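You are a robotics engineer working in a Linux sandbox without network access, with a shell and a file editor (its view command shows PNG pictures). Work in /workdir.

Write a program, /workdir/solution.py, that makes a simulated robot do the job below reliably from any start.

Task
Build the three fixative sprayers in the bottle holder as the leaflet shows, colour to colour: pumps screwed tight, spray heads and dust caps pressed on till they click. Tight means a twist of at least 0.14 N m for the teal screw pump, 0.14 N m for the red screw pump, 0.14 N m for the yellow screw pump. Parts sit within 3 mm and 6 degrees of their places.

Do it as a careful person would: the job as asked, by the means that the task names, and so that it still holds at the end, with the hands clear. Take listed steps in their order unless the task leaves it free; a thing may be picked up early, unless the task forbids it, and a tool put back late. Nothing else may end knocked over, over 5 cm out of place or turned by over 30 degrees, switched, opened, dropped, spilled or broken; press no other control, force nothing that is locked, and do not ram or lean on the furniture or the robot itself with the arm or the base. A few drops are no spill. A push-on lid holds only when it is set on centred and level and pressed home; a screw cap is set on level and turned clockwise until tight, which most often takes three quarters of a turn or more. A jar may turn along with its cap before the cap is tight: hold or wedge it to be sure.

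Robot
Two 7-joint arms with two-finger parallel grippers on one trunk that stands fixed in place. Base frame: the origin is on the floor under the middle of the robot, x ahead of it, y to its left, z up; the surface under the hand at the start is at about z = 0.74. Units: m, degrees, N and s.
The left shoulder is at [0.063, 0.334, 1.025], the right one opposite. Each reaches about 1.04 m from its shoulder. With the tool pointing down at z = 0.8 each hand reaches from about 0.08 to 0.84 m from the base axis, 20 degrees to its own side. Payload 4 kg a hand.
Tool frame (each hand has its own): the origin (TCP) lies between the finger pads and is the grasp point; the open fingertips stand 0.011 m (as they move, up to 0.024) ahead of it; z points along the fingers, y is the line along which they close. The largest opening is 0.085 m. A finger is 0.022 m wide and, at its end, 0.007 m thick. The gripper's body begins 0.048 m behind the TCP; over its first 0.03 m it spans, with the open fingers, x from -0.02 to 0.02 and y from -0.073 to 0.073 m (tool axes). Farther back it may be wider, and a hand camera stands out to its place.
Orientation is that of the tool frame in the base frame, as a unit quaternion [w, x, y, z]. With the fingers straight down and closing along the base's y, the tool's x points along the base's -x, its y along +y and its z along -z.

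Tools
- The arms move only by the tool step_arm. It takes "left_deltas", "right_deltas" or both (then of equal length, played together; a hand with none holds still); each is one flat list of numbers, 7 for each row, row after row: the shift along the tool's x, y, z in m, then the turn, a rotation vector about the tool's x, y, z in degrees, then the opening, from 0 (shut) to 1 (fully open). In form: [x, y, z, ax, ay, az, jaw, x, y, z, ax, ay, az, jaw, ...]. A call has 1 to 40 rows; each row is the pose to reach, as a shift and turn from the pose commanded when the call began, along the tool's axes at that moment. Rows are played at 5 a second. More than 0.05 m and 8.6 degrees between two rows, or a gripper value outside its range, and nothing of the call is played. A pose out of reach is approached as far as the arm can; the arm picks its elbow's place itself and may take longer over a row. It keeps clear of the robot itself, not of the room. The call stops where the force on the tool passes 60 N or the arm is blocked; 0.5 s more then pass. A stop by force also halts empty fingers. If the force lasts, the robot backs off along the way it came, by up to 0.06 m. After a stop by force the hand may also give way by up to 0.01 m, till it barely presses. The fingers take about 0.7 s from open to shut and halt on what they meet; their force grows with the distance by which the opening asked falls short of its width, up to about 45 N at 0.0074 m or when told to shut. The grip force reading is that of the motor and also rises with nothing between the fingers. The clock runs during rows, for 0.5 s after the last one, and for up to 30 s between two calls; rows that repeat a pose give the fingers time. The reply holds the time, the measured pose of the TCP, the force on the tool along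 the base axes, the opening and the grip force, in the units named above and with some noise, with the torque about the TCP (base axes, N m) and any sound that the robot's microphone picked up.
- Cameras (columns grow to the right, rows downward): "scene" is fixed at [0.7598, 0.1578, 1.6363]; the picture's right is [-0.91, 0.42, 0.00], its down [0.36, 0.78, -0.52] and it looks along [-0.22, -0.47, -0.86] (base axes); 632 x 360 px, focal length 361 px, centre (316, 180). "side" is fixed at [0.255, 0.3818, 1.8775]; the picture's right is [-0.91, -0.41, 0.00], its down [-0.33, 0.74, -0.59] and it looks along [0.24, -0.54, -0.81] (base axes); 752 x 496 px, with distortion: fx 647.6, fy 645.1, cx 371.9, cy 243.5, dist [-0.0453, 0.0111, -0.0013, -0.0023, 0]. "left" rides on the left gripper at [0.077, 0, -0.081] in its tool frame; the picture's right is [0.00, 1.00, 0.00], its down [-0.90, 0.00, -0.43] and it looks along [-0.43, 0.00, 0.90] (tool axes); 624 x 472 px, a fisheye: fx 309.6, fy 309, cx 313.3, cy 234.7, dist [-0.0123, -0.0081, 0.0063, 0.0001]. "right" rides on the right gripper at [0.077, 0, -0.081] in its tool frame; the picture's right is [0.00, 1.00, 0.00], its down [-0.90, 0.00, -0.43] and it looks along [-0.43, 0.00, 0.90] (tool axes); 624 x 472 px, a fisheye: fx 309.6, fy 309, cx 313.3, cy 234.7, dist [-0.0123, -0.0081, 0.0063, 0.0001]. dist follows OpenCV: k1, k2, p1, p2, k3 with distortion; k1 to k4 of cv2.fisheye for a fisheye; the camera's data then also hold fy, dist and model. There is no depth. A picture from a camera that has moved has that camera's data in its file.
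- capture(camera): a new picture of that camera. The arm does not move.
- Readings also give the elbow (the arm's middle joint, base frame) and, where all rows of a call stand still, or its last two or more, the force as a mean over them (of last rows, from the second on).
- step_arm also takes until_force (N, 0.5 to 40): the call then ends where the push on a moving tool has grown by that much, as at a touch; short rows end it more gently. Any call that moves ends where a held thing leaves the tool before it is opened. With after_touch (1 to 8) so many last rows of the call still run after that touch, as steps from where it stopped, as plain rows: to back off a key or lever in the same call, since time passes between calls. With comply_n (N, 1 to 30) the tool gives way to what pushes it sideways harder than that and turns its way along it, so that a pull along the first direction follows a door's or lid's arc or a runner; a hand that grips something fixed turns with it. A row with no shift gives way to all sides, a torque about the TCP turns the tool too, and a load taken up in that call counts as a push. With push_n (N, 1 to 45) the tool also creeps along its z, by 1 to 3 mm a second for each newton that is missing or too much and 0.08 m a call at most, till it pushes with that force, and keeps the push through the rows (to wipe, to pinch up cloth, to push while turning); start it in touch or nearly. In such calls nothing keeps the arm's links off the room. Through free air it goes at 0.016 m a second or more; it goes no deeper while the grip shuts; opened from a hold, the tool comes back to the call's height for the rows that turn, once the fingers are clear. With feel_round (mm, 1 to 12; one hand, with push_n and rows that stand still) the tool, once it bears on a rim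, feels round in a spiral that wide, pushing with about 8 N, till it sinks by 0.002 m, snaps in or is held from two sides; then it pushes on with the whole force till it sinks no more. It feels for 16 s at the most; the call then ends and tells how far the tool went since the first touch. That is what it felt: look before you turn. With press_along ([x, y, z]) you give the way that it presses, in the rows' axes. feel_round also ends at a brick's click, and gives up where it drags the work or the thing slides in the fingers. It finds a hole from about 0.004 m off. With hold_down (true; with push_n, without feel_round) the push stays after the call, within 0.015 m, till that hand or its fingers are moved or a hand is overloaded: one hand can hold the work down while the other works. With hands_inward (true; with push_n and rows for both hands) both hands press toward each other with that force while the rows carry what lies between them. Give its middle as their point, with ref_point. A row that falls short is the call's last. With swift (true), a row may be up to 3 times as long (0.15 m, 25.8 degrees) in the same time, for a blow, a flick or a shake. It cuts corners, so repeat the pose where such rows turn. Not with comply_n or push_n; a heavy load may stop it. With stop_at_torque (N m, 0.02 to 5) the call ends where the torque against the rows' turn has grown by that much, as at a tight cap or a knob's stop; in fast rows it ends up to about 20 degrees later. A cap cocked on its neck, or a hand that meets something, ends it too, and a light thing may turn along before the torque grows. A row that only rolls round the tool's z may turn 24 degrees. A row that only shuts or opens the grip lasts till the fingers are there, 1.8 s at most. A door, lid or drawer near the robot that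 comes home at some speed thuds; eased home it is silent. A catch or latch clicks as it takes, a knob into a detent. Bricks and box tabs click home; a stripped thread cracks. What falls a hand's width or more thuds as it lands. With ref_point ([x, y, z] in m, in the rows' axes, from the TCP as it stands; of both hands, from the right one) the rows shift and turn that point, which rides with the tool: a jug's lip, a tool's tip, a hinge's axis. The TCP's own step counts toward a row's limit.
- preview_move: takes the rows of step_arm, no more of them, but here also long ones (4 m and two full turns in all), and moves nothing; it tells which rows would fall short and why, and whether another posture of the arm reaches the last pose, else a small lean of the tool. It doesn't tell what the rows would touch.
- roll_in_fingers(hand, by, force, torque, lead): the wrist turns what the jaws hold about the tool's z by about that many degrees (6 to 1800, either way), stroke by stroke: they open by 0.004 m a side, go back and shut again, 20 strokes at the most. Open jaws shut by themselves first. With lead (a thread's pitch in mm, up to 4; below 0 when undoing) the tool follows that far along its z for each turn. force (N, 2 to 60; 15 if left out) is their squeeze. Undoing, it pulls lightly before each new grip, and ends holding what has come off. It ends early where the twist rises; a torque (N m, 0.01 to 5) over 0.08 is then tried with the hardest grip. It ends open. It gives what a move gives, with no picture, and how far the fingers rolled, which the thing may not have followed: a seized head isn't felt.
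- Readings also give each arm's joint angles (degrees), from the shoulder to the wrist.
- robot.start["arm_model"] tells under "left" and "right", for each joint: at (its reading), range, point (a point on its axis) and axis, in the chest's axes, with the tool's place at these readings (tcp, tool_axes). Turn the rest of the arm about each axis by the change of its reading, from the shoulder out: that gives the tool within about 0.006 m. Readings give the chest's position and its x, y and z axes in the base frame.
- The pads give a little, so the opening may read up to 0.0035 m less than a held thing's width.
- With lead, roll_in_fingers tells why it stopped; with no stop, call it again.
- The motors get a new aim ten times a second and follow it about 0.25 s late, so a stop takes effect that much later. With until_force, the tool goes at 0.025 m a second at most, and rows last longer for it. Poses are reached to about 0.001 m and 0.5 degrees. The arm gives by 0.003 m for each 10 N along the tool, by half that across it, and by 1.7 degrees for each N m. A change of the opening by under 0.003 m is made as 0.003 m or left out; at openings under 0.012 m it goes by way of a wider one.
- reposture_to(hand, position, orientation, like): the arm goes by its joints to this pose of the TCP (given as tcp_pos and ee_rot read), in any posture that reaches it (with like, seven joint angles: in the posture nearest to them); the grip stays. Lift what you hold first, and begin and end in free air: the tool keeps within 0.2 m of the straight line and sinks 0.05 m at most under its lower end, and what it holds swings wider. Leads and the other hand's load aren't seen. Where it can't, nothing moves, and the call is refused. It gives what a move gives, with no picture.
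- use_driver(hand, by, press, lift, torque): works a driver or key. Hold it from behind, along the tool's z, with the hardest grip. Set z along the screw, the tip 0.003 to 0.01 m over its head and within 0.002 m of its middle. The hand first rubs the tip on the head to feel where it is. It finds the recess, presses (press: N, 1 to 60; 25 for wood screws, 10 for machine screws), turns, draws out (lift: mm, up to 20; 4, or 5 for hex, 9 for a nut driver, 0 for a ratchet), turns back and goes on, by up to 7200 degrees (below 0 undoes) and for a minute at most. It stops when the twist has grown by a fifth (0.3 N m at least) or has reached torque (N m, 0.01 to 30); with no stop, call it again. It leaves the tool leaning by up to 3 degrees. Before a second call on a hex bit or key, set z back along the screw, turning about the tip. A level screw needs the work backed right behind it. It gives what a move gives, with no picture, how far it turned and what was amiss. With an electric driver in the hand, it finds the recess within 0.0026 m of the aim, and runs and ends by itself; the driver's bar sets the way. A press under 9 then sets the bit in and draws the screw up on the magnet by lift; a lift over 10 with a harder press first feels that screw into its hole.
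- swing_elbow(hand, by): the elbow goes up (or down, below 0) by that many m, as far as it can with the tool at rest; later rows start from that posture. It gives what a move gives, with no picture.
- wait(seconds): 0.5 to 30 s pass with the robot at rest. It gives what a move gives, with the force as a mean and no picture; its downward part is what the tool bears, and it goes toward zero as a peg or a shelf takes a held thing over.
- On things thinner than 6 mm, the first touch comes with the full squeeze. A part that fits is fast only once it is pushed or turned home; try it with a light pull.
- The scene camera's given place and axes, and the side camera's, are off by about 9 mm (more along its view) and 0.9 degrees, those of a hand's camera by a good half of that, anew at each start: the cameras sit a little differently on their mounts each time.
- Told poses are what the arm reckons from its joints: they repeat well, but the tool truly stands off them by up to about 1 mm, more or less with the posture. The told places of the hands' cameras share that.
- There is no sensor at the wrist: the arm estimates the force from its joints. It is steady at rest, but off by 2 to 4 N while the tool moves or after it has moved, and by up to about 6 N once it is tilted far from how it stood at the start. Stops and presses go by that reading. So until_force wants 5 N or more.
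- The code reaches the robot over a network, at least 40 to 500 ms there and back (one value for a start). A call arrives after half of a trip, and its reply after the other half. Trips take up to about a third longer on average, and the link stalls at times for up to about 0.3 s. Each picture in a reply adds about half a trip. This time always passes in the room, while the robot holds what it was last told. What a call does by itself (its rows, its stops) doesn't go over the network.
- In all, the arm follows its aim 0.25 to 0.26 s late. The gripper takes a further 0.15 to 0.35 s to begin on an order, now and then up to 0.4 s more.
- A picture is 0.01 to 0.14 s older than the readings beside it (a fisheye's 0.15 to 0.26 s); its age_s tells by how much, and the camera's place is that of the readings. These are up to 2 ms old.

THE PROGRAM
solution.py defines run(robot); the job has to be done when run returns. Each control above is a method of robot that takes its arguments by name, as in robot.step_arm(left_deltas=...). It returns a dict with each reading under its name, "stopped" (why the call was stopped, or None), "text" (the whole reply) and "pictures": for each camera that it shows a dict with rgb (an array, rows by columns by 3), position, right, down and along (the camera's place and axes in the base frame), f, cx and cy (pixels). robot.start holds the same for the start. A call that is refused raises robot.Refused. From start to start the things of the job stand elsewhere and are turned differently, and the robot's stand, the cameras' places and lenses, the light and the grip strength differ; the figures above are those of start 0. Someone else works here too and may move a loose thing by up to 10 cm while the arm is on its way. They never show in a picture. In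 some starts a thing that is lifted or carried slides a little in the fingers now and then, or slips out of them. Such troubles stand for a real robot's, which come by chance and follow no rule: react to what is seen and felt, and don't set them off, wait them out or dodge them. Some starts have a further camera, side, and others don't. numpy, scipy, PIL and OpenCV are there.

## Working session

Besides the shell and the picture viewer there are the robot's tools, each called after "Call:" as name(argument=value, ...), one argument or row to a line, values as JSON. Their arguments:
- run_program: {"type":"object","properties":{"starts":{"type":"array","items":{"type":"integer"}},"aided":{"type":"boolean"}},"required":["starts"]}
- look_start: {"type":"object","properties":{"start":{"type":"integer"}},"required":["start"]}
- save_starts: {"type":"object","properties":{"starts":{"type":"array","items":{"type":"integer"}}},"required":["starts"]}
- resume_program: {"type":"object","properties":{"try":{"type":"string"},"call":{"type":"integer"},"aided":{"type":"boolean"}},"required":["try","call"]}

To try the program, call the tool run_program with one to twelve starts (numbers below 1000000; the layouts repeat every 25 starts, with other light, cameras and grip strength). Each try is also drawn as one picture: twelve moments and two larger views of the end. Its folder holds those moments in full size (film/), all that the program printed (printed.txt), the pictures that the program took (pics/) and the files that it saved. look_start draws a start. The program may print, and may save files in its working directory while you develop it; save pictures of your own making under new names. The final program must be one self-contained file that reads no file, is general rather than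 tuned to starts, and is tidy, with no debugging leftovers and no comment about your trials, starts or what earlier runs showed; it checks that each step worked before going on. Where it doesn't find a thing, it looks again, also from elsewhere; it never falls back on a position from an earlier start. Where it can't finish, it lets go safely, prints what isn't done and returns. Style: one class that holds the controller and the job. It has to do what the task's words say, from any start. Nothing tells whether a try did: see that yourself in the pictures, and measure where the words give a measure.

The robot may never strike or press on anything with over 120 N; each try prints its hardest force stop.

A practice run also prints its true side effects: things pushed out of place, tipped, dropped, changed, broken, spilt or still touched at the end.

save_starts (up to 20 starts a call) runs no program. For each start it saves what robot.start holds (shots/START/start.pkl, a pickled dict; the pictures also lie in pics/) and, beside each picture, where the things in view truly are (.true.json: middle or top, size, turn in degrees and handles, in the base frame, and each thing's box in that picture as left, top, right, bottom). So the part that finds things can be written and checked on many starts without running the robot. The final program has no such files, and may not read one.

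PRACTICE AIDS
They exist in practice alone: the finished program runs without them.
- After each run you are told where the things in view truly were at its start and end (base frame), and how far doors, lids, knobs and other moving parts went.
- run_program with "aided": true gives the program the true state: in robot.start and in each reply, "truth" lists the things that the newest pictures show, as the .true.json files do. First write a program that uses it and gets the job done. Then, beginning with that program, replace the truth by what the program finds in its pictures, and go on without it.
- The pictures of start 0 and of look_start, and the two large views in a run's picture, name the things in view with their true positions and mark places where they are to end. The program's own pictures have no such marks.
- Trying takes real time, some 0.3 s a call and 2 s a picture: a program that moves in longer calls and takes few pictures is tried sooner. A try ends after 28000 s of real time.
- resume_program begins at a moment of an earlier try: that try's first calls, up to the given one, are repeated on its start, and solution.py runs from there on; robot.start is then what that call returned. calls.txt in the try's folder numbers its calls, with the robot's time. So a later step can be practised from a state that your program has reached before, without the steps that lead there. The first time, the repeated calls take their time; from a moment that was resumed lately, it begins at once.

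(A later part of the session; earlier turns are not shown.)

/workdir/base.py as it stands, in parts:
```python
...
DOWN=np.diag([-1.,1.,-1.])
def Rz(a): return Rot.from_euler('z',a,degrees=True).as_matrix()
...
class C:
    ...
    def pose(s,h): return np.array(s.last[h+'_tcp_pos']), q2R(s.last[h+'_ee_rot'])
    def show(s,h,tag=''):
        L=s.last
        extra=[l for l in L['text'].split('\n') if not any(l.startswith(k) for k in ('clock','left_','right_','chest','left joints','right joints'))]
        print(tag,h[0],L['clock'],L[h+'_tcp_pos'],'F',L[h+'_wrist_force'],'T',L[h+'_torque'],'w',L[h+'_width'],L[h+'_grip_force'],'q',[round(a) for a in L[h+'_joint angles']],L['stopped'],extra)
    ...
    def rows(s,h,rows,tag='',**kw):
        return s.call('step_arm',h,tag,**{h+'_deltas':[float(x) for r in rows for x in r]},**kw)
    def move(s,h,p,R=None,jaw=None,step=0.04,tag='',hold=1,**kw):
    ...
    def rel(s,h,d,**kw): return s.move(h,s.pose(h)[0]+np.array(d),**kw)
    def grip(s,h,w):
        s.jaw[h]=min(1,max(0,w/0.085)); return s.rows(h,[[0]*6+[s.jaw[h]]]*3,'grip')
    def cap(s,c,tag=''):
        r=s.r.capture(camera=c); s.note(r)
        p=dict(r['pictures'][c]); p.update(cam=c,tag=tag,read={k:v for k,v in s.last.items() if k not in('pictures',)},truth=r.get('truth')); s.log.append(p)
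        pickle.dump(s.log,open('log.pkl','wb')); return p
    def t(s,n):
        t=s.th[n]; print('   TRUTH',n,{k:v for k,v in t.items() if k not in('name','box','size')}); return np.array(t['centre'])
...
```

View /workdir/m1.png

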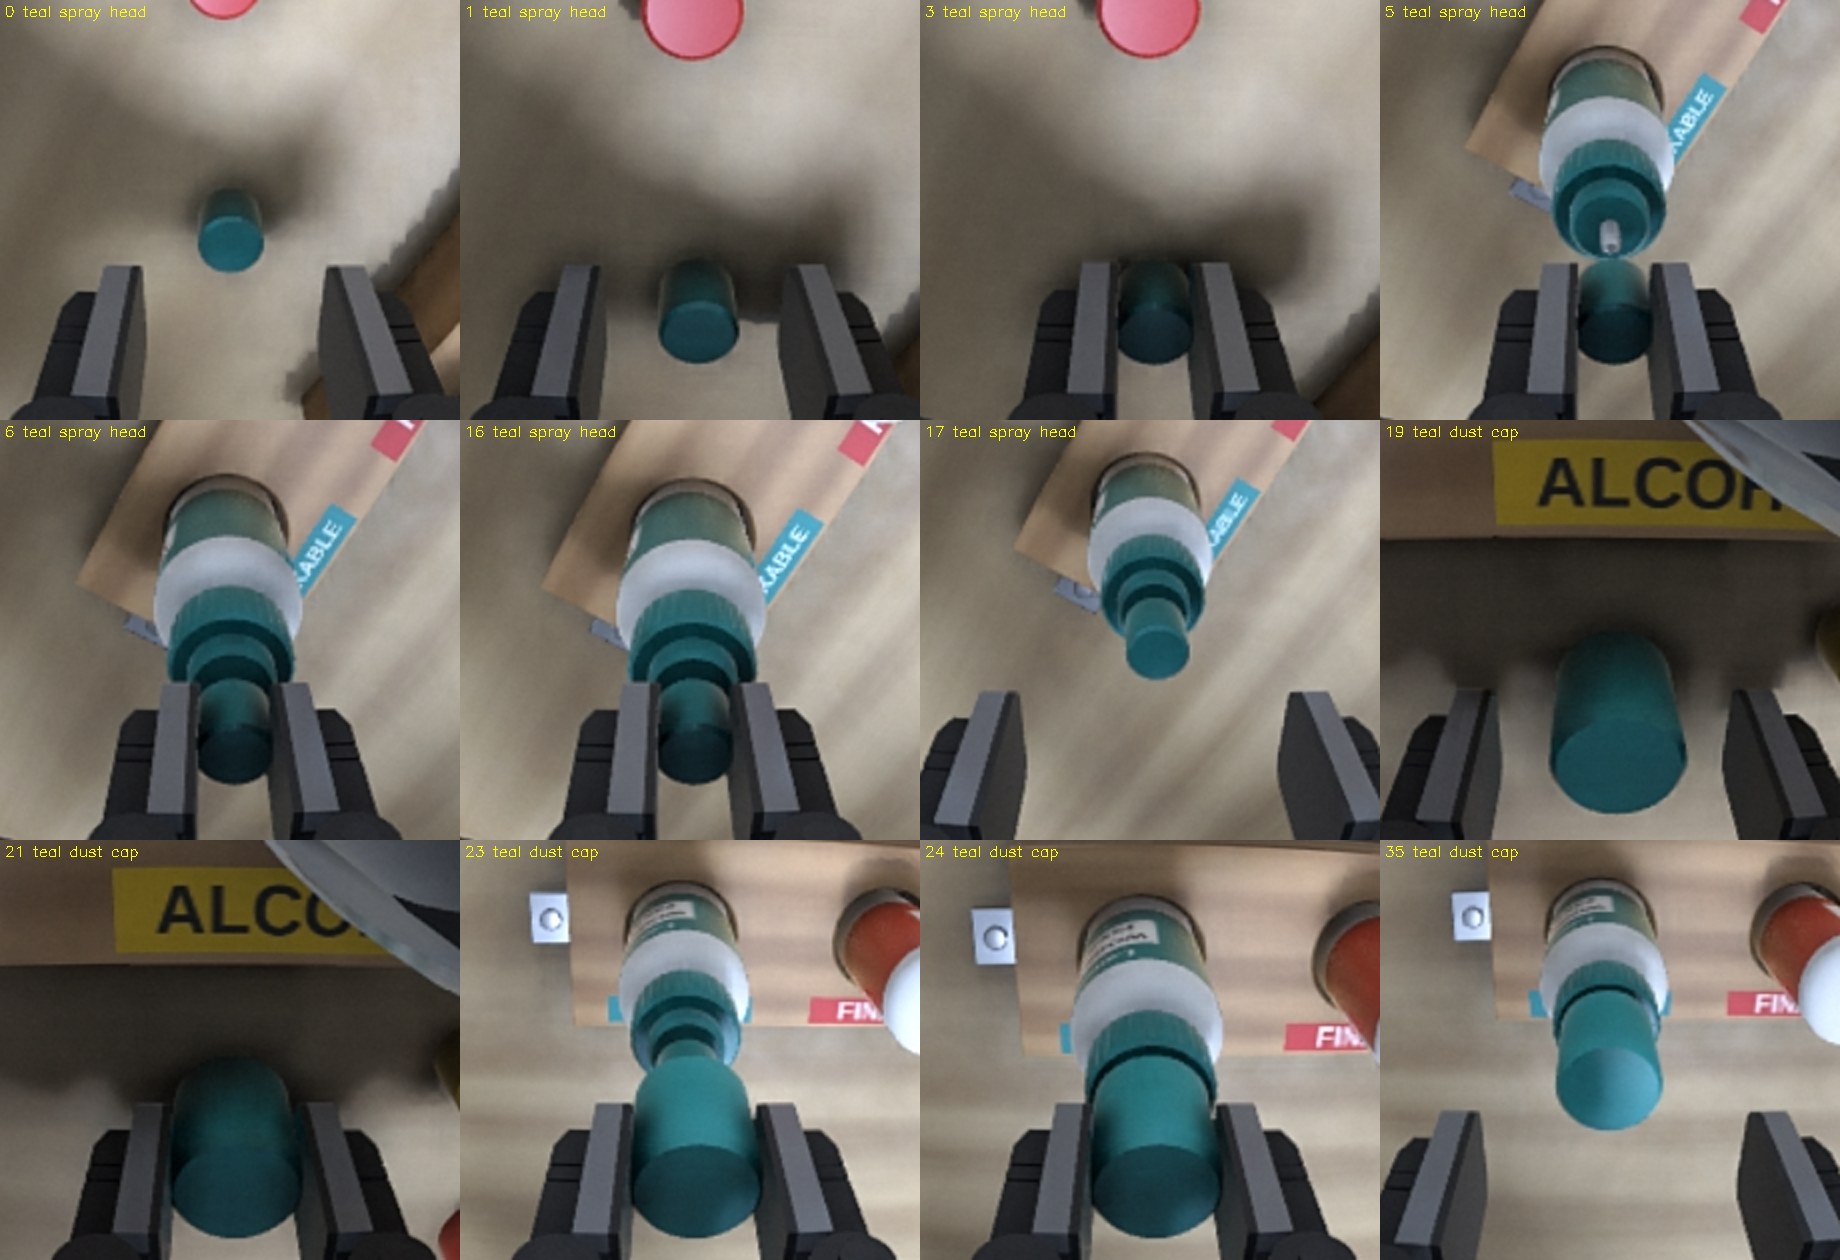

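```bash
cd /workdir; ls; cat base.py; echo ------; diff base.py solution.py | head -150
```

```text
base.py
cal0.py
cal4.pkl
cam.py
col.py
kin.py
lay.py
m1.png
m2.png
m3.png
mont.py
pics
runs
shots
solution.py
start0
summ.py
vw.py
import numpy as np, cv2, pickle
from scipy.spatial.transform import Rotation as Rot

def q2R(q): return Rot.from_quat([q[1],q[2],q[3],q[0]]).as_matrix()
def R2q(R):
    q=Rot.from_matrix(R).as_quat(); return [float(q[3]),float(q[0]),float(q[1]),float(q[2])]
DOWN=np.diag([-1.,1.,-1.])
def Rz(a): return Rot.from_euler('z',a,degrees=True).as_matrix()
def Ry(a): return Rot.from_euler('y',a,degrees=True).as_matrix()
def Rx(a): return Rot.from_euler('x',a,degrees=True).as_matrix()
class C:
    def __init__(s,robot):
        s.r=robot; s.last=robot.start; s.log=[]; s.jaw={h:min(1,s.last[h+'_width']/0.085) for h in('left','right')}
        s.th={}
        s.note(robot.start)
    def note(s,r):
        for t in (r.get('truth') or []): s.th[t['name']]=t
    def pose(s,h): return np.array(s.last[h+'_tcp_pos']), q2R(s.last[h+'_ee_rot'])
    def show(s,h,tag=''):
        L=s.last
        extra=[l for l in L['text'].split('\n') if not any(l.startswith(k) for k in ('clock','left_','right_','chest','left joints','right joints'))]
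        print(tag,h[0],L['clock'],L[h+'_tcp_pos'],'F',L[h+'_wrist_force'],'T',L[h+'_torque'],'w',L[h+'_width'],L[h+'_grip_force'],'q',[round(a) for a in L[h+'_joint angles']],L['stopped'],extra)
    def call(s,name,h,tag='',**kw):
        s.last=getattr(s.r,name)(**kw); s.note(s.last); s.show(h,tag); return s.last
    def rows(s,h,rows,tag='',**kw):
        return s.call('step_arm',h,tag,**{h+'_deltas':[float(x) for r in rows for x in r]},**kw)
    def move(s,h,p,R=None,jaw=None,step=0.04,tag='',hold=1,**kw):
        p0,R0=s.pose(h)
        if R is None: R=R0
        if jaw is not None: s.jaw[h]=jaw
        d=R0.T@(np.array(p)-p0); rv=Rot.from_matrix(R0.T@R).as_rotvec(degrees=True)
        n=int(max(1,np.ceil(np.linalg.norm(d)/step),np.ceil(np.linalg.norm(rv)/8)))
        n=min(n,40-hold)
        rows=[list(d*i/n)+list(rv*i/n)+[s.jaw[h]] for i in range(1,n+1)]
        return s.rows(h,rows+rows[-1:]*hold,tag,**kw)
    def rel(s,h,d,**kw): return s.move(h,s.pose(h)[0]+np.array(d),**kw)
    def grip(s,h,w):
        s.jaw[h]=min(1,max(0,w/0.085)); return s.rows(h,[[0]*6+[s.jaw[h]]]*3,'grip')
    def cap(s,c,tag=''):
        r=s.r.capture(camera=c); s.note(r)
        p=dict(r['pictures'][c]); p.update(cam=c,tag=tag,read={k:v for k,v in s.last.items() if k not in('pictures',)},truth=r.get('truth')); s.log.append(p)
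        pickle.dump(s.log,open('log.pkl','wb')); return p
    def t(s,n):
        t=s.th[n]; print('   TRUTH',n,{k:v for k,v in t.items() if k not in('name','box','size')}); return np.array(t['centre'])
    def look(s,h,target,dist,yaw,tilt=0):
        R=Rz(yaw)@Ry(-tilt)@DOWN
        cam=np.array(target)-dist*R@np.array([-0.43,0,0.903])
        return cam-R@np.array([0.077,0,-0.081]),R
def rot(axis, deg):
    """Rotation matrices about a base axis (0, 1, 2) for an angle or an array of angles."""
    a = np.radians(np.asarray(deg, float))
    m = np.zeros(a.shape + (3, 3))
    i, j = (axis + 1) % 3, (axis + 2) % 3
    m[..., axis, axis] = 1
    m[..., i, i] = m[..., j, j] = np.cos(a)
    m[..., j, i] = np.sin(a)
    m[..., i, j] = -np.sin(a)
    return m
def unit(v):
    v = np.asarray(v, float)
    return v / (np.linalg.norm(v, axis=-1, keepdims=True) + 1e-12)
class Arm:
    def __init__(s,start,h):
        m=start['arm_model'][h]; pt=np.array(m['point']); ch=np.array(start['chest position'])
        s.S=ch+[pt[0][0],pt[0][1],pt[1][2]]; s.sg=np.sign(m['axis'][0][2]); s.lim=np.array(m['range'])
        s.L=[np.linalg.norm(pt[3]-pt[1]),np.linalg.norm(pt[5]-pt[3]),np.linalg.norm(np.array(m['tcp'])-pt[5])]
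    def fk(s,q):
        q=np.asarray(q,float); g=s.sg
        A=rot(2,g*q[...,0])@rot(1,q[...,1]); B=A@rot(2,-g*q[...,2])@rot(1,q[...,3]); R=B@rot(2,-g*q[...,4])@rot(1,q[...,5])@rot(2,180-g*q[...,6])
        E=s.S+s.L[0]*A[...,2]; W=E+s.L[1]*B[...,2]
        return W+s.L[2]*R[...,2],R,E,W
    def ik(s,p,R,sw):
        """p (n,3), R (n,3,3), sw (k,) -> q (n,2k,7), slack (n,2k)"""
        a,b,c=s.L; g=s.sg
        W=p-c*R[...,2]; v=W-s.S; d=np.linalg.norm(v,axis=-1); n=v/d[:,None]; dc=np.clip(d,a-b+1e-3,a+b-1e-4)
        up=unit(np.array([0,0,1.])-n*n[:,2:]); side=np.cross(n,up)
        al=(dc*dc+a*a-b*b)/(2*dc); r=np.sqrt(a*a-al*al); t=np.radians(sw)[None,:,None]
        u=(al[:,None,None]*n[:,None]+r[:,None,None]*(up[:,None]*np.cos(t)+side[:,None]*np.sin(t)))/a
        f=unit((n*dc[:,None])[:,None]-a*u)
        q1=np.degrees(np.arctan2(u[...,1],u[...,0])); q2=np.degrees(np.arccos(u[...,2]))
        A=rot(2,q1)@rot(1,q2); fl=np.einsum('...ji,...j->...i',A,f)
        q3=np.degrees(np.arctan2(fl[...,1],fl[...,0])); q4=np.degrees(np.arccos(np.clip(fl[...,2],-1,1)))
        M=np.swapaxes(A@rot(2,q3)@rot(1,q4),-1,-2)@(R@rot(2,180))[:,None]
        q5=np.degrees(np.arctan2(M[...,1,2],M[...,0,2])); q6=np.degrees(np.arccos(np.clip(M[...,2,2],-1,1))); q7=np.degrees(np.arctan2(M[...,2,1],-M[...,2,0]))
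        qa=np.stack([g*q1,q2,-g*q3,q4,-g*q5,q6,-g*q7],-1); qb=qa*[1,1,1,1,1,-1,1]+[0,0,0,0,180,0,180]
        q=(np.concatenate([qa,qb],1)+180)%360-180
        slack=np.minimum(q-s.lim[:,0],s.lim[:,1]-q).min(-1)
        return q,np.where((d>a+b)[:,None],-1000*(d-a-b)[:,None]-2,slack)
def best(arm,p,R,ref=None,sw=np.arange(-50,51,10.)):
    q,sl=arm.ik(np.array([p]),np.array([R]),sw); q=q[0]; sl=sl[0]
    cost=np.abs(np.r_[sw,sw])*0.3-np.minimum(sl,30)*2+np.maximum(0,np.abs(q[:,4])-90)
    if ref is not None: cost+=np.abs(q-ref).sum(1)*0.05
    i=cost.argmin(); return q[i],sl[i]
def repo(c,h,p,R,q=None):
    arm=Arm(START[0],h)
    if q is None: q,sl=best(arm,np.array(p),R)
    print('   like',q.round())
    return c.call('reposture_to',h,'repo',hand=h,position=[float(x) for x in p],orientation=R2q(R),like=[float(x) for x in q])
START=[{'chest position':[0,0,1.0246],'arm_model':{'left': {'at': [45.47, 24.64, -3.46, 84.88, 1.55, 70.56, 130.91], 'range': [[-175.0, 175.0], [-126.0, 126.0], [-175.0, 175.0], [2.0, 145.0], [-175.0, 175.0], [-117.0, 117.0], [-175.0, 175.0]], 'point': [[0.06, 0.33, -0.1284], [0.0638, 0.3338, 0.0], [0.1299, 0.2757, 0.1912], [0.1866, 0.209, 0.3826], [0.3105, 0.0562, 0.3133], [0.3757, -0.0194, 0.2779], [0.3755, -0.0194, 0.1105]], 'axis': [[0.0, 0.0, -1.0], [0.7128, 0.7013, 0.0], [0.2924, -0.2972, 0.9089], [0.75, 0.661, -0.0251], [0.617, -0.7128, -0.3334], [0.7562, 0.6544, 0.0003], [-0.0002, 0.0008, -1.0]], 'slides': [False, False, False, False, False, False, False], 'tcp': [0.3755, -0.0193, -0.0316], 'tool_axes': [[-1.0, 0.0007, 0.0002], [0.0007, 1.0, 0.0008], [-0.0002, 0.0008, -1.0]]}, 'right': {'at': [-2.25, 19.01, 38.12, 80.34, -11.66, 84.58, -140.03], 'range': [[-175.0, 175.0], [-126.0, 126.0], [-175.0, 175.0], [2.0, 145.0], [-175.0, 175.0], [-117.0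, 117.0], [-175.0, 175.0]], 'point': [[0.06, -0.33, -0.1284], [0.0598, -0.3354, 0.0], [0.128, -0.3444, 0.1989], [0.2004, -0.3423, 0.3965], [0.3635, -0.4706, 0.3756], [0.4444, -0.5381, 0.3657], [0.4446, -0.538, 0.1982]], 'axis': [[0.0, 0.0, 1.0], [0.0393, 0.9992, 0.0], [-0.3255, 0.0128, -0.9455], [0.6141, 0.7632, -0.2011], [-0.7634, 0.639, 0.094], [0.6419, 0.7668, 0.0002], [-0.0005, 0.0002, 1.0]], 'slides': [False, False, False, False, False, False, False], 'tcp': [0.4447, -0.5381, 0.0562], 'tool_axes': [[-1.0, -0.0007, -0.0005], [-0.0007, 1.0, -0.0002], [0.0005, -0.0002, -1.0]]}}}]
------
99a100,115
> def run(robot):
>     c=C(robot); h='right'; c.jaw[h]=0.6
>     b='small teal bottle'; pu='teal screw pump'
>     c.grip(h,0.05); c.grip('left',0.06); p,R=c.pose('left'); c.move('left',p-0.1*R[:,2]); c.move('left',p-0.15*R[:,2]+[0,0.15,0.1]); 
>     c.rel(h,[0,0,0.10]); 
>     for n,w,z0 in(('teal spray head',0.015,0.879),('teal dust cap',0.025,0.869)):
>         p=c.t(n); R=Rz(180)@DOWN if 'cap' in n else Rz(120)@DOWN
>         c.move(h,[p[0],p[1],0.98],R,jaw=(w+0.02)/0.085); c.move(h,[p[0],p[1],0.80],R); c.cap(h,n); c.move(h,[p[0],p[1],0.769+(0.008 if 'cap' in n else 0)],R); c.cap(h,n)
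>         c.grip(h,w-0.002); c.cap(h,n); c.t(n);c.grip(h,0); c.cap(h,n); c.t(n); dz=c.pose(h)[0][2]-0.74
>         c.move(h,[p[0],p[1],0.98],R); c.cap(h,n); S=c.t(pu)[:2]
>         c.move(h,[*S,0.98],R); c.move(h,[*S,0.895+dz],R); c.move(h,[*S,0.895+dz],R); c.cap(h,n); c.t(n)
>         c.move(h,[*S,0.86+dz],R,until_force=5); c.cap(h,n); c.t(n)
>         for k in range(10):
>             L=c.rows(h,[[0,0,0.0015,0,0,0,0]]*2,'press'); c.cap(h,n); print('     ',c.th[n]['centre'],c.th[n]['tilt'],c.th[pu]['centre'])
>             if L[h+'_wrist_force'][2]>35: break
>         c.grip(h,0.05); c.rel(h,[0,0,0.05]); c.cap(h,n); c.t(n); c.rel(h,[0,0,0.03])
```

```bash
cd /workdir; cat cam.py; echo -----; cat cal0.py; echo -----; cat vw.py; echo -----; cat lay.py; tail -60 runs/014_start4/calls.txt | cut -c1-160
```

```text
import numpy as np, cv2, json
class Cam:
    def __init__(s,d,rgb=None):
        s.p=np.array(d['position'],float); s.R=np.array([d['right'],d['down'],d['along']],float)
        s.fx=d['f']; s.fy=d.get('fy',d['f']); s.cx=d['cx']; s.cy=d['cy']
        s.k=np.array(d.get('dist',[0]*5),float); s.model=d.get('model','pin'); s.rgb=rgb if rgb is not None else d.get('rgb')
    def proj(s,P):
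        P=np.asarray(P,float); c=(P-s.p)@s.R.T
        x,y,z=c[...,0],c[...,1],c[...,2]
        if s.model=='fisheye':
            r=np.hypot(x,y)+1e-12; t=np.arctan2(r,z); t2=t*t
            td=t*(1+t2*(s.k[0]+t2*(s.k[1]+t2*(s.k[2]+t2*s.k[3]))))
            a,b=x/r*td,y/r*td
        else:
            a,b=x/z,y/z; r2=a*a+b*b; k=s.k
            g=1+r2*(k[0]+r2*(k[1]+r2*k[4]))
            a,b=a*g+2*k[2]*a*b+k[3]*(r2+2*a*a), b*g+k[2]*(r2+2*b*b)+2*k[3]*a*b
        return np.stack([s.fx*a+s.cx,s.fy*b+s.cy],-1)
    def ray(s,uv):
        uv=np.asarray(uv,float); a=(uv[...,0]-s.cx)/s.fx; b=(uv[...,1]-s.cy)/s.fy
        if s.model=='fisheye':
            td=np.hypot(a,b)+1e-12; t=td.copy()
            for _ in range(8):
                t2=t*t; t=td/(1+t2*(s.k[0]+t2*(s.k[1]+t2*(s.k[2]+t2*s.k[3]))))
            c=np.stack([a/td*np.sin(t),b/td*np.sin(t),np.cos(t)],-1)
        else:
            x,y=a.copy(),b.copy(); k=s.k
            for _ in range(8):
                r2=x*x+y*y; g=1+r2*(k[0]+r2*(k[1]+r2*k[4]))
                x,y=(a-2*k[2]*x*y-k[3]*(r2+2*x*x))/g,(b-k[2]*(r2+2*y*y)-2*k[3]*x*y)/g
            c=np.stack([x,y,np.ones_like(x)],-1); c/=np.linalg.norm(c,axis=-1,keepdims=True)
        return c@s.R
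    def onz(s,uv,z):
        d=s.ray(uv); t=(z-s.p[2])/d[...,2]; return s.p+d*t[...,None]
    def ortho(s,c,half,z,res=0.0002):
        # picture: up=+x, left=+y
        hx,hy=(half,half) if np.isscalar(half) else half
        xs=c[0]+np.arange(hx,-hx,-res); ys=c[1]+np.arange(hy,-hy,-res)
        X,Y=np.meshgrid(xs,ys,indexing='ij'); uv=s.proj(np.stack([X,Y,np.full_like(X,z)],-1)).astype(np.float32)
        return cv2.remap(s.rgb,uv[...,0],uv[...,1],cv2.INTER_CUBIC)
def load(path):
    path=path.replace('.png','')
    return Cam(json.load(open(path+'.json')),cv2.imread(path+'.png')[...,::-1].copy())
def grid(im,step,col=(255,255,255)):
    im=im.copy(); h,w=im.shape[:2]; o=im.copy()
    for i in range(-50,51):
        x=int(round(w/2+i*step)); y=int(round(h/2+i*step))
        cv2.line(o,(x,0),(x,h),col if i else (255,0,255),1); cv2.line(o,(0,y),(w,y),col if i else (255,0,255),1)
    return cv2.addWeighted(im,0.7,o,0.3,0)
def save(f,im): cv2.imwrite(f,np.ascontiguousarray(im[...,::-1]))
-----
import pickle, numpy as np, cv2, sys
from cam import *
from scipy.optimize import least_squares
from scipy.spatial.transform import Rotation as Rot
from scipy.ndimage import map_coordinates
def corrected(p,d):
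    c=Cam(p); c.p=c.p+d[:3]@c.R; c.R=Rot.from_rotvec(d[3:]).as_matrix()@c.R; return c
def model(g):
    x,y,z,yaw,pitch,r,lo,lw,lh=g
    P=[];T=[];K=[]
    for i in (1,0,-1):
        a=np.linspace(0,2*np.pi,48,endpoint=False)
        P.append(np.c_[r*np.cos(a),i*pitch+r*np.sin(a),0*a]);T.append(np.c_[-np.sin(a),np.cos(a),0*a]);K+=[0]*48
        s=np.linspace(-.45,.45,16); t=np.linspace(-.25,.25,3)
        for sg in (1,-1):
            P.append(np.c_[lo+sg*lh/2+0*s,i*pitch+s*lw,0*s]);T.append(np.tile([0,sg,0],(16,1)));K+=[1]*16
            P.append(np.c_[lo+t*lh,i*pitch+sg*lw/2+0*t,0*t]);T.append(np.tile([-sg,0,0],(3,1)));K+=[1]*3
    R=Rot.from_euler('z',yaw).as_matrix()
    return np.vstack(P)@R.T+[x,y,z],np.vstack(T)@R.T,np.array(K)
def edges(c,P,T,K,w):
    uv=c.proj(P); t=c.proj(P+1e-4*T)-uv; t/=np.linalg.norm(t,axis=1,keepdims=True); n=np.c_[t[:,1],-t[:,0]]
    s=np.arange(-w,w+.01,.25); Q=uv[:,None]+s[None,:,None]*n[:,None]
    im=cv2.GaussianBlur(c.rgb.astype(np.float32),(0,0),0.6)
    V=np.stack([map_coordinates(im[...,k],[Q[...,1],Q[...,0]],order=3,mode='nearest') for k in range(3)],-1)
    g=np.linalg.norm(V[:,4:]-V[:,:-4],axis=-1); j=np.clip(g.argmax(1),1,g.shape[1]-2); i=np.arange(len(j))
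    a,b,cc=g[i,j-1],g[i,j],g[i,j+1]; off=s[2:-2][j]+.25*np.clip(.5*(a-cc)/(a-2*b+cc-1e-9),-1,1)
    ok=(b>8)&(j>1)&(j<g.shape[1]-2)&(V.min(1).max(-1)>35)&(uv[:,1]>3)&(uv[:,1]<285)
    return uv+off[:,None]*n,n,ok
def calib(L,g,free,d0=np.zeros(6),ws=(14,8,4,2.5,2)):
    d=d0.copy(); g=np.array(g,float)
    for it,w in enumerate(ws):
        fr=free if it>1 else [0,1]
        P,T,K=model(g); E=[edges(corrected(p,d),P,T,K,w) for p in L]
        def res(x,split=False):
            gg=g.copy(); gg[fr]=x[6:]; P=model(gg)[0]
            r=[((corrected(p,x[:6]).proj(P)-q)*n).sum(1)[ok] for p,(q,n,ok) in zip(L,E)]
            return r if split else np.concatenate(r)
        o=least_squares(res,np.r_[d,g[fr]],loss='cauchy',f_scale=max(.3,w/6),x_scale=1e-3)
        d=o.x[:6]; g[fr]=o.x[6:]
    print('d',(d[:3]*1000).round(2),np.degrees(d[3:]).round(2),'g',(g*1000).round(2),[round(float(np.median(abs(r))),2) for r in res(o.x,True)])
    for p,(q,n,ok) in zip(L,E):
        o=least_squares(lambda x:((corrected(p,d).proj(model(g)[0]+x)-q)*n).sum(1)[ok],np.zeros(3),loss='cauchy',f_scale=.3,x_scale=1e-3)
        print((o.x*1000).round(2),round(float(np.median(abs(o.fun))),3),end='; ')
    print()
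    return d,g
if __name__=='__main__':
    L=pickle.load(open('runs/005_start4/log.pkl','rb'))[:12]
    d,g=calib(L,[.595,-.333,.772,0,.085,.0225,-.032,.06,.012],list(range(9)))
    pickle.dump((d,g),open('cal4.pkl','wb'))
-----
import pickle, numpy as np, cv2, sys
def M(ims,cols):
    ims=list(ims)+[ims[0]*0]*(-len(ims)%cols)
    return np.vstack([np.hstack(ims[i:i+cols]) for i in range(0,len(ims),cols)])
def view(items,out='m1.png',cols=3,scale=1,crop=None):
    ims=[]
    for run,idx in items:
        L=pickle.load(open(run+'/log.pkl','rb'))
        for i in (idx if idx is not None else range(len(L))):
            im=L[i]['rgb'][...,::-1]
            if crop: im=im[crop[1]:crop[3],crop[0]:crop[2]]
            im=cv2.resize(im,None,fx=scale,fy=scale,interpolation=cv2.INTER_CUBIC if scale>1 else cv2.INTER_AREA).copy()
            cv2.putText(im,f"{i} {L[i]['tag']}",(4,16),0,.5,(0,255,255),1); ims.append(im)
    cv2.imwrite(out,M(ims,cols))
-----
import pickle, json, glob, sys, numpy as np, cv2
from cam import *
def truth(s):
    th={}
    for f in glob.glob(f'shots/{s}/pics/*.true.json'):
        for t in json.load(open(f))['things']: th[t['name']]=t
    return th
if __name__=='__main__':
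  ims=[]
  for s in range(25):
    th=truth(s)
    best=None
    c=load(f'shots/{s}/pics/000_scene'); 
    im=c.ortho((0.62,-0.32),(0.33,0.50),0.755,0.0017).copy()
    def px(p): return (int((0.18-p[1])/0.0017),int((0.95-p[0])/0.0017))
    for n,t in th.items():
        col={'teal':(0,255,255),'red':(255,0,0),'yellow':(255,255,0)}
        k=[v for a,v in col.items() if a in n]
        if not k or 'rest' in n: continue
        cv2.circle(im,px(t['centre']),int(t['size'][0]/2/0.0017),k[0],1)
    cv2.circle(im,px((0.06,-0.33)),int(0.73/0.0017),(0,255,0),1)
    cv2.putText(im,str(s),(5,20),0,0.7,(255,255,255),2)
    ims.append(im)
    print(s,len([n for n in th if 'pump' in n or 'bottle' in n or 'cap' in n or 'head' in n]),[ (n,round(float(np.hypot(t['centre'][0]-0.06,t['centre'][1]+0.33)),3)) for n,t in th.items() if np.hypot(t['centre'][0]-0.06,t['centre'][1]+0.33)>0.70 and any(w in n for w in('screw','bottle','cap','head'))], [t['tilt'] for n,t in th.items() if any(w in n for w in('screw','bottle','cap','head'))], th.get('pump stand',{}).get('centre'), th.get('pump stand',{}).get('yaw'))
  ims+= [ims[0]*0]*2
  for k in range(3):
    save(f'm{k+1}.png',np.vstack([np.hstack(ims[k*9+r*3:k*9+r*3+3]) for r in range(3)]))
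193 265.7 s capture
194 266.7 s step_arm
195 266.8 s capture
196 267.8 s step_arm
197 267.8 s capture
198 268.8 s step_arm
199 268.9 s capture
200 269.8 s step_arm
201 269.9 s capture
202 270.9 s step_arm
203 270.9 s capture
204 271.9 s step_arm
205 272.0 s capture
206 273.0 s step_arm
207 273.0 s capture
208 275.4 s step_arm
209 276.5 s step_arm
210 276.6 s capture
211 277.5 s step_arm
212 279.9 s step_arm
213 282.4 s step_arm
214 282.4 s capture
215 283.4 s step_arm
216 283.5 s capture
217 285.3 s step_arm
218 285.4 s capture
219 286.8 s step_arm
220 286.8 s capture
221 289.1 s step_arm
222 289.1 s capture
223 290.9 s step_arm
224 292.1 s step_arm
225 293.1 s step_arm
226 293.1 s capture
227 295.4 s step_arm
228 295.4 s capture
229 296.4 s step_arm
230 296.5 s capture
231 297.5 s step_arm
232 297.5 s capture
233 298.5 s step_arm
234 298.6 s capture
235 299.6 s step_arm
236 299.6 s capture
237 300.6 s step_arm
238 300.7 s capture
239 301.7 s step_arm
240 301.7 s capture
241 302.7 s step_arm
242 302.8 s capture
243 303.8 s step_arm
244 303.9 s capture
245 304.9 s step_arm
246 305.1 s capture
247 306.1 s step_arm
248 306.1 s capture
249 308.3 s step_arm
250 309.4 s step_arm
251 309.5 s capture
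252 310.5 s step_arm
```

```bash
cd /workdir; cp base.py solution.py; cat >> solution.py <<'E'
def run(robot):
    c=C(robot); h='right'; c.jaw[h]=0.0; c.jaw['left']=0.7
    pu='teal screw pump'; n='teal spray head'
    c.show(h); c.cap(h,n); c.t(n); c.t(pu)
    for f in (10,15,20,25,30,35,40,45):
        L=c.rows(h,[[0,0,0,0,0,0,0]]*10,'push%d'%f,push_n=f); c.cap(h,n); print('     ',c.th[n]['centre'],c.th[n]['tilt'],c.th[pu]['centre'])
    c.grip(h,0.05); c.rel(h,[0,0,0.10]); c.cap(h,n); c.t(n)
    n='teal dust cap'; w=0.025
    p=c.t(n); R=Rz(180)@DOWN
    c.move(h,[p[0],p[1],0.98],R,jaw=(w+0.02)/0.085); c.move(h,[p[0],p[1],0.80],R); c.move(h,[p[0],p[1],0.777],R)
    c.grip(h,0); c.cap(h,n); c.t(n); dz=c.pose(h)[0][2]-0.74
    c.move(h,[p[0],p[1],0.98],R); c.cap(h,n); S=c.t(pu)[:2]
    c.move(h,[*S,0.98],R); c.move(h,[*S,0.895+dz],R); c.move(h,[*S,0.895+dz],R); c.cap(h,n); c.t(n)
    c.move(h,[*S,0.85+dz],R,until_force=5); c.cap(h,n); c.t(n)
    for f in (10,15,20,25,30,35,40,45):
        L=c.rows(h,[[0,0,0,0,0,0,0]]*10,'push%d'%f,push_n=f); c.cap(h,n); print('     ',c.th[n]['centre'],c.th[n]['tilt'],c.th[pu]['centre'])
    c.grip(h,0.05); c.rel(h,[0,0,0.10]); c.cap(h,n); c.t(n)
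E
```

```text
(no output)
```

Call:
resume_program(
  try="014_start4",
  call=186,
  aided=true,
)

```text
start 4: the program ran to its end; ended at 329 s after 52 calls; force stops 0; side effects: none; picture: runs/015_start4/film.png
truly, at the start (base frame, m): small teal bottle middle [0.487, -0.008, 0.796], turned 8.0 degrees; small red bottle middle [0.67, -0.014, 0.796], turned 56.0 degrees; small yellow bottle middle [0.543, -0.075, 0.796], turned 111.0 degrees; teal screw pump middle [0.461, -0.346, 0.753], turned -116.0 degrees; teal spray head middle [0.691, -0.254, 0.748], turned -159.0 degrees; teal dust cap middle [0.517, -0.413, 0.754], turned 53.0 degrees; red screw pump middle [0.647, -0.479, 0.753], turned 117.0 degrees; red spray head middle [0.722, -0.303, 0.748], turned -37.0 degrees; red dust cap middle [0.475, -0.482, 0.754], turned 29.0 degrees; yellow screw pump middle [0.76, -0.648, 0.753], turned -6.0 degrees; yellow spray head middle [0.529, -0.464, 0.748], turned -105.0 degrees; yellow dust cap middle [0.376, -0.566, 0.754], turned 21.0 degrees; red hand rest stick middle [0.634, 0.071, 0.758], turned 0.0 degrees; pump stand middle [0.63, -0.608, 0.786], turned 0.0 degrees; dust trough middle [0.634, 0.128, 0.763], turned 0.0 degrees; grey batten rest middle [0.635, 0.16, 0.749], turned -90.0 degrees
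truly, at the end (base frame, m): small teal bottle middle [0.6, -0.255, 0.804], turned 145.0 degrees; small red bottle middle [0.599, -0.34, 0.804], turned 26.0 degrees; small yellow bottle middle [0.599, -0.425, 0.804], turned 72.0 degrees; teal screw pump middle [0.6, -0.255, 0.823], turned 28.0 degrees; teal spray head middle [0.6, -0.255, 0.88], turned -165.0 degrees; teal dust cap middle [0.6, -0.255, 0.878], turned 45.0 degrees; red screw pump middle [0.647, -0.479, 0.753], turned 117.0 degrees; red spray head middle [0.722, -0.303, 0.748], turned -37.0 degrees; red dust cap middle [0.475, -0.482, 0.754], turned 29.0 degrees; yellow screw pump middle [0.76, -0.648, 0.753], turned -6.0 degrees; yellow spray head middle [0.529, -0.464, 0.748], turned -105.0 degrees; yellow dust cap middle [0.376, -0.566, 0.754], turned 21.0 degrees; red hand rest stick middle [0.634, 0.071, 0.758], turned 0.0 degrees; dust trough middle [0.635, 0.128, 0.763], turned 0.0 degrees; grey batten rest middle [0.634, 0.16, 0.749], turned -90.0 degrees; sprayer leaflet middle [0.883, -0.34, 0.873], turned -90.0 degrees
t_top_z': [0.895, 0.924]}
 r 303.9 [0.5995, -0.2542, 0.902] F [-0.8, -0.3, 0.2] T [-0.02, -0.16, 0.01] w 0.0244 49.4 q [22, 40, 26, 78, -18, 66, 6] stopped in row 2 (right hand): the force on the tool changed by as much as was asked; the commanded pose now lies on the row's line, as far along as the tool got ["stopped in row 2 (right hand): the force on the tool changed by as much as was asked; the commanded pose now lies on the row's line, as far along as the tool got"]
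   TRUTH teal dust cap {'centre': [0.6, -0.254, 0.879], 'yaw': 52.0, 'tilt': 0, 'foot_top_z': [0.864, 0.893]}
push10 r 306.5 [0.6015, -0.254, 0.9017] F [-3.3, -1.0, 11.3] T [-0.07, -0.19, -0.04] w 0.0244 50.2 q [22, 40, 26, 78, -18, 65, 6] None []
      [0.602, -0.254, 0.879] 0 [0.601, -0.254, 0.824]
push15 r 309.1 [0.6012, -0.2539, 0.9009] F [-4.2, -1.3, 15.4] T [-0.01, -0.24, -0.03] w 0.0244 50.0 q [22, 40, 26, 78, -18, 65, 6] None ['heard: snap']
      [0.601, -0.254, 0.878] 0 [0.601, -0.254, 0.823]
push20 r 311.8 [0.6026, -0.2541, 0.9006] F [-4.2, -0.9, 19.7] T [-0.03, -0.22, -0.04] w 0.0244 50.1 q [22, 40, 26, 78, -18, 65, 6] None []
      [0.603, -0.254, 0.878] 1 [0.602, -0.254, 0.824]
push25 r 314.4 [0.6027, -0.254, 0.9005] F [-4.9, -1.3, 25.6] T [-0.05, -0.27, -0.05] w 0.0244 49.5 q [22, 40, 26, 79, -18, 64, 6] None []
      [0.603, -0.254, 0.878] 2 [0.602, -0.254, 0.824]
push30 r 317.1 [0.6036, -0.2539, 0.8986] F [-6.0, -2.1, 29.8] T [0.0, -0.26, 0.0] w 0.0239 50.1 q [22, 40, 26, 79, -19, 64, 6] None []
      [0.603, -0.254, 0.878] 2 [0.602, -0.254, 0.824]
push35 r 319.7 [0.6044, -0.2537, 0.8957] F [-7.5, -3.2, 34.2] T [0.12, -0.41, 0.06] w 0.0239 49.3 q [22, 41, 26, 79, -19, 63, 6] None []
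      [0.604, -0.254, 0.878] 2 [0.602, -0.254, 0.824]
push40 r 322.3 [0.605, -0.2537, 0.8902] F [-6.4, -2.3, 39.0] T [0.12, -0.17, 0.18] w 0.0239 49.9 q [22, 41, 26, 80, -19, 62, 6] None []
      [0.603, -0.254, 0.878] 2 [0.602, -0.254, 0.824]
push45 r 325.0 [0.6049, -0.2539, 0.8875] F [-8.7, -2.9, 45.2] T [0.2, -0.17, 0.22] w 0.0239 49.6 q [22, 41, 26, 80, -19, 62, 6] None []
      [0.603, -0.254, 0.878] 2 [0.602, -0.254, 0.824]
grip r 327.4 [0.6054, -0.2542, 0.8877] F [-1.3, -2.2, -0.8] T [0.28, -0.33, 0.09] w 0.05 0.1 q [22, 41, 26, 80, -19, 62, 6] None []
 r 328.8 [0.6027, -0.2539, 0.9583] F [-1.6, -2.3, -1.3] T [0.37, -0.37, -0.05] w 0.05 0.0 q [22, 37, 26, 73, -16, 74, 4] None []
   TRUTH teal dust cap {'centre': [0.6, -0.255, 0.878], 'yaw': 45.0, 'tilt': 0, 'foot_top_z': [0.863, 0.892]}
```

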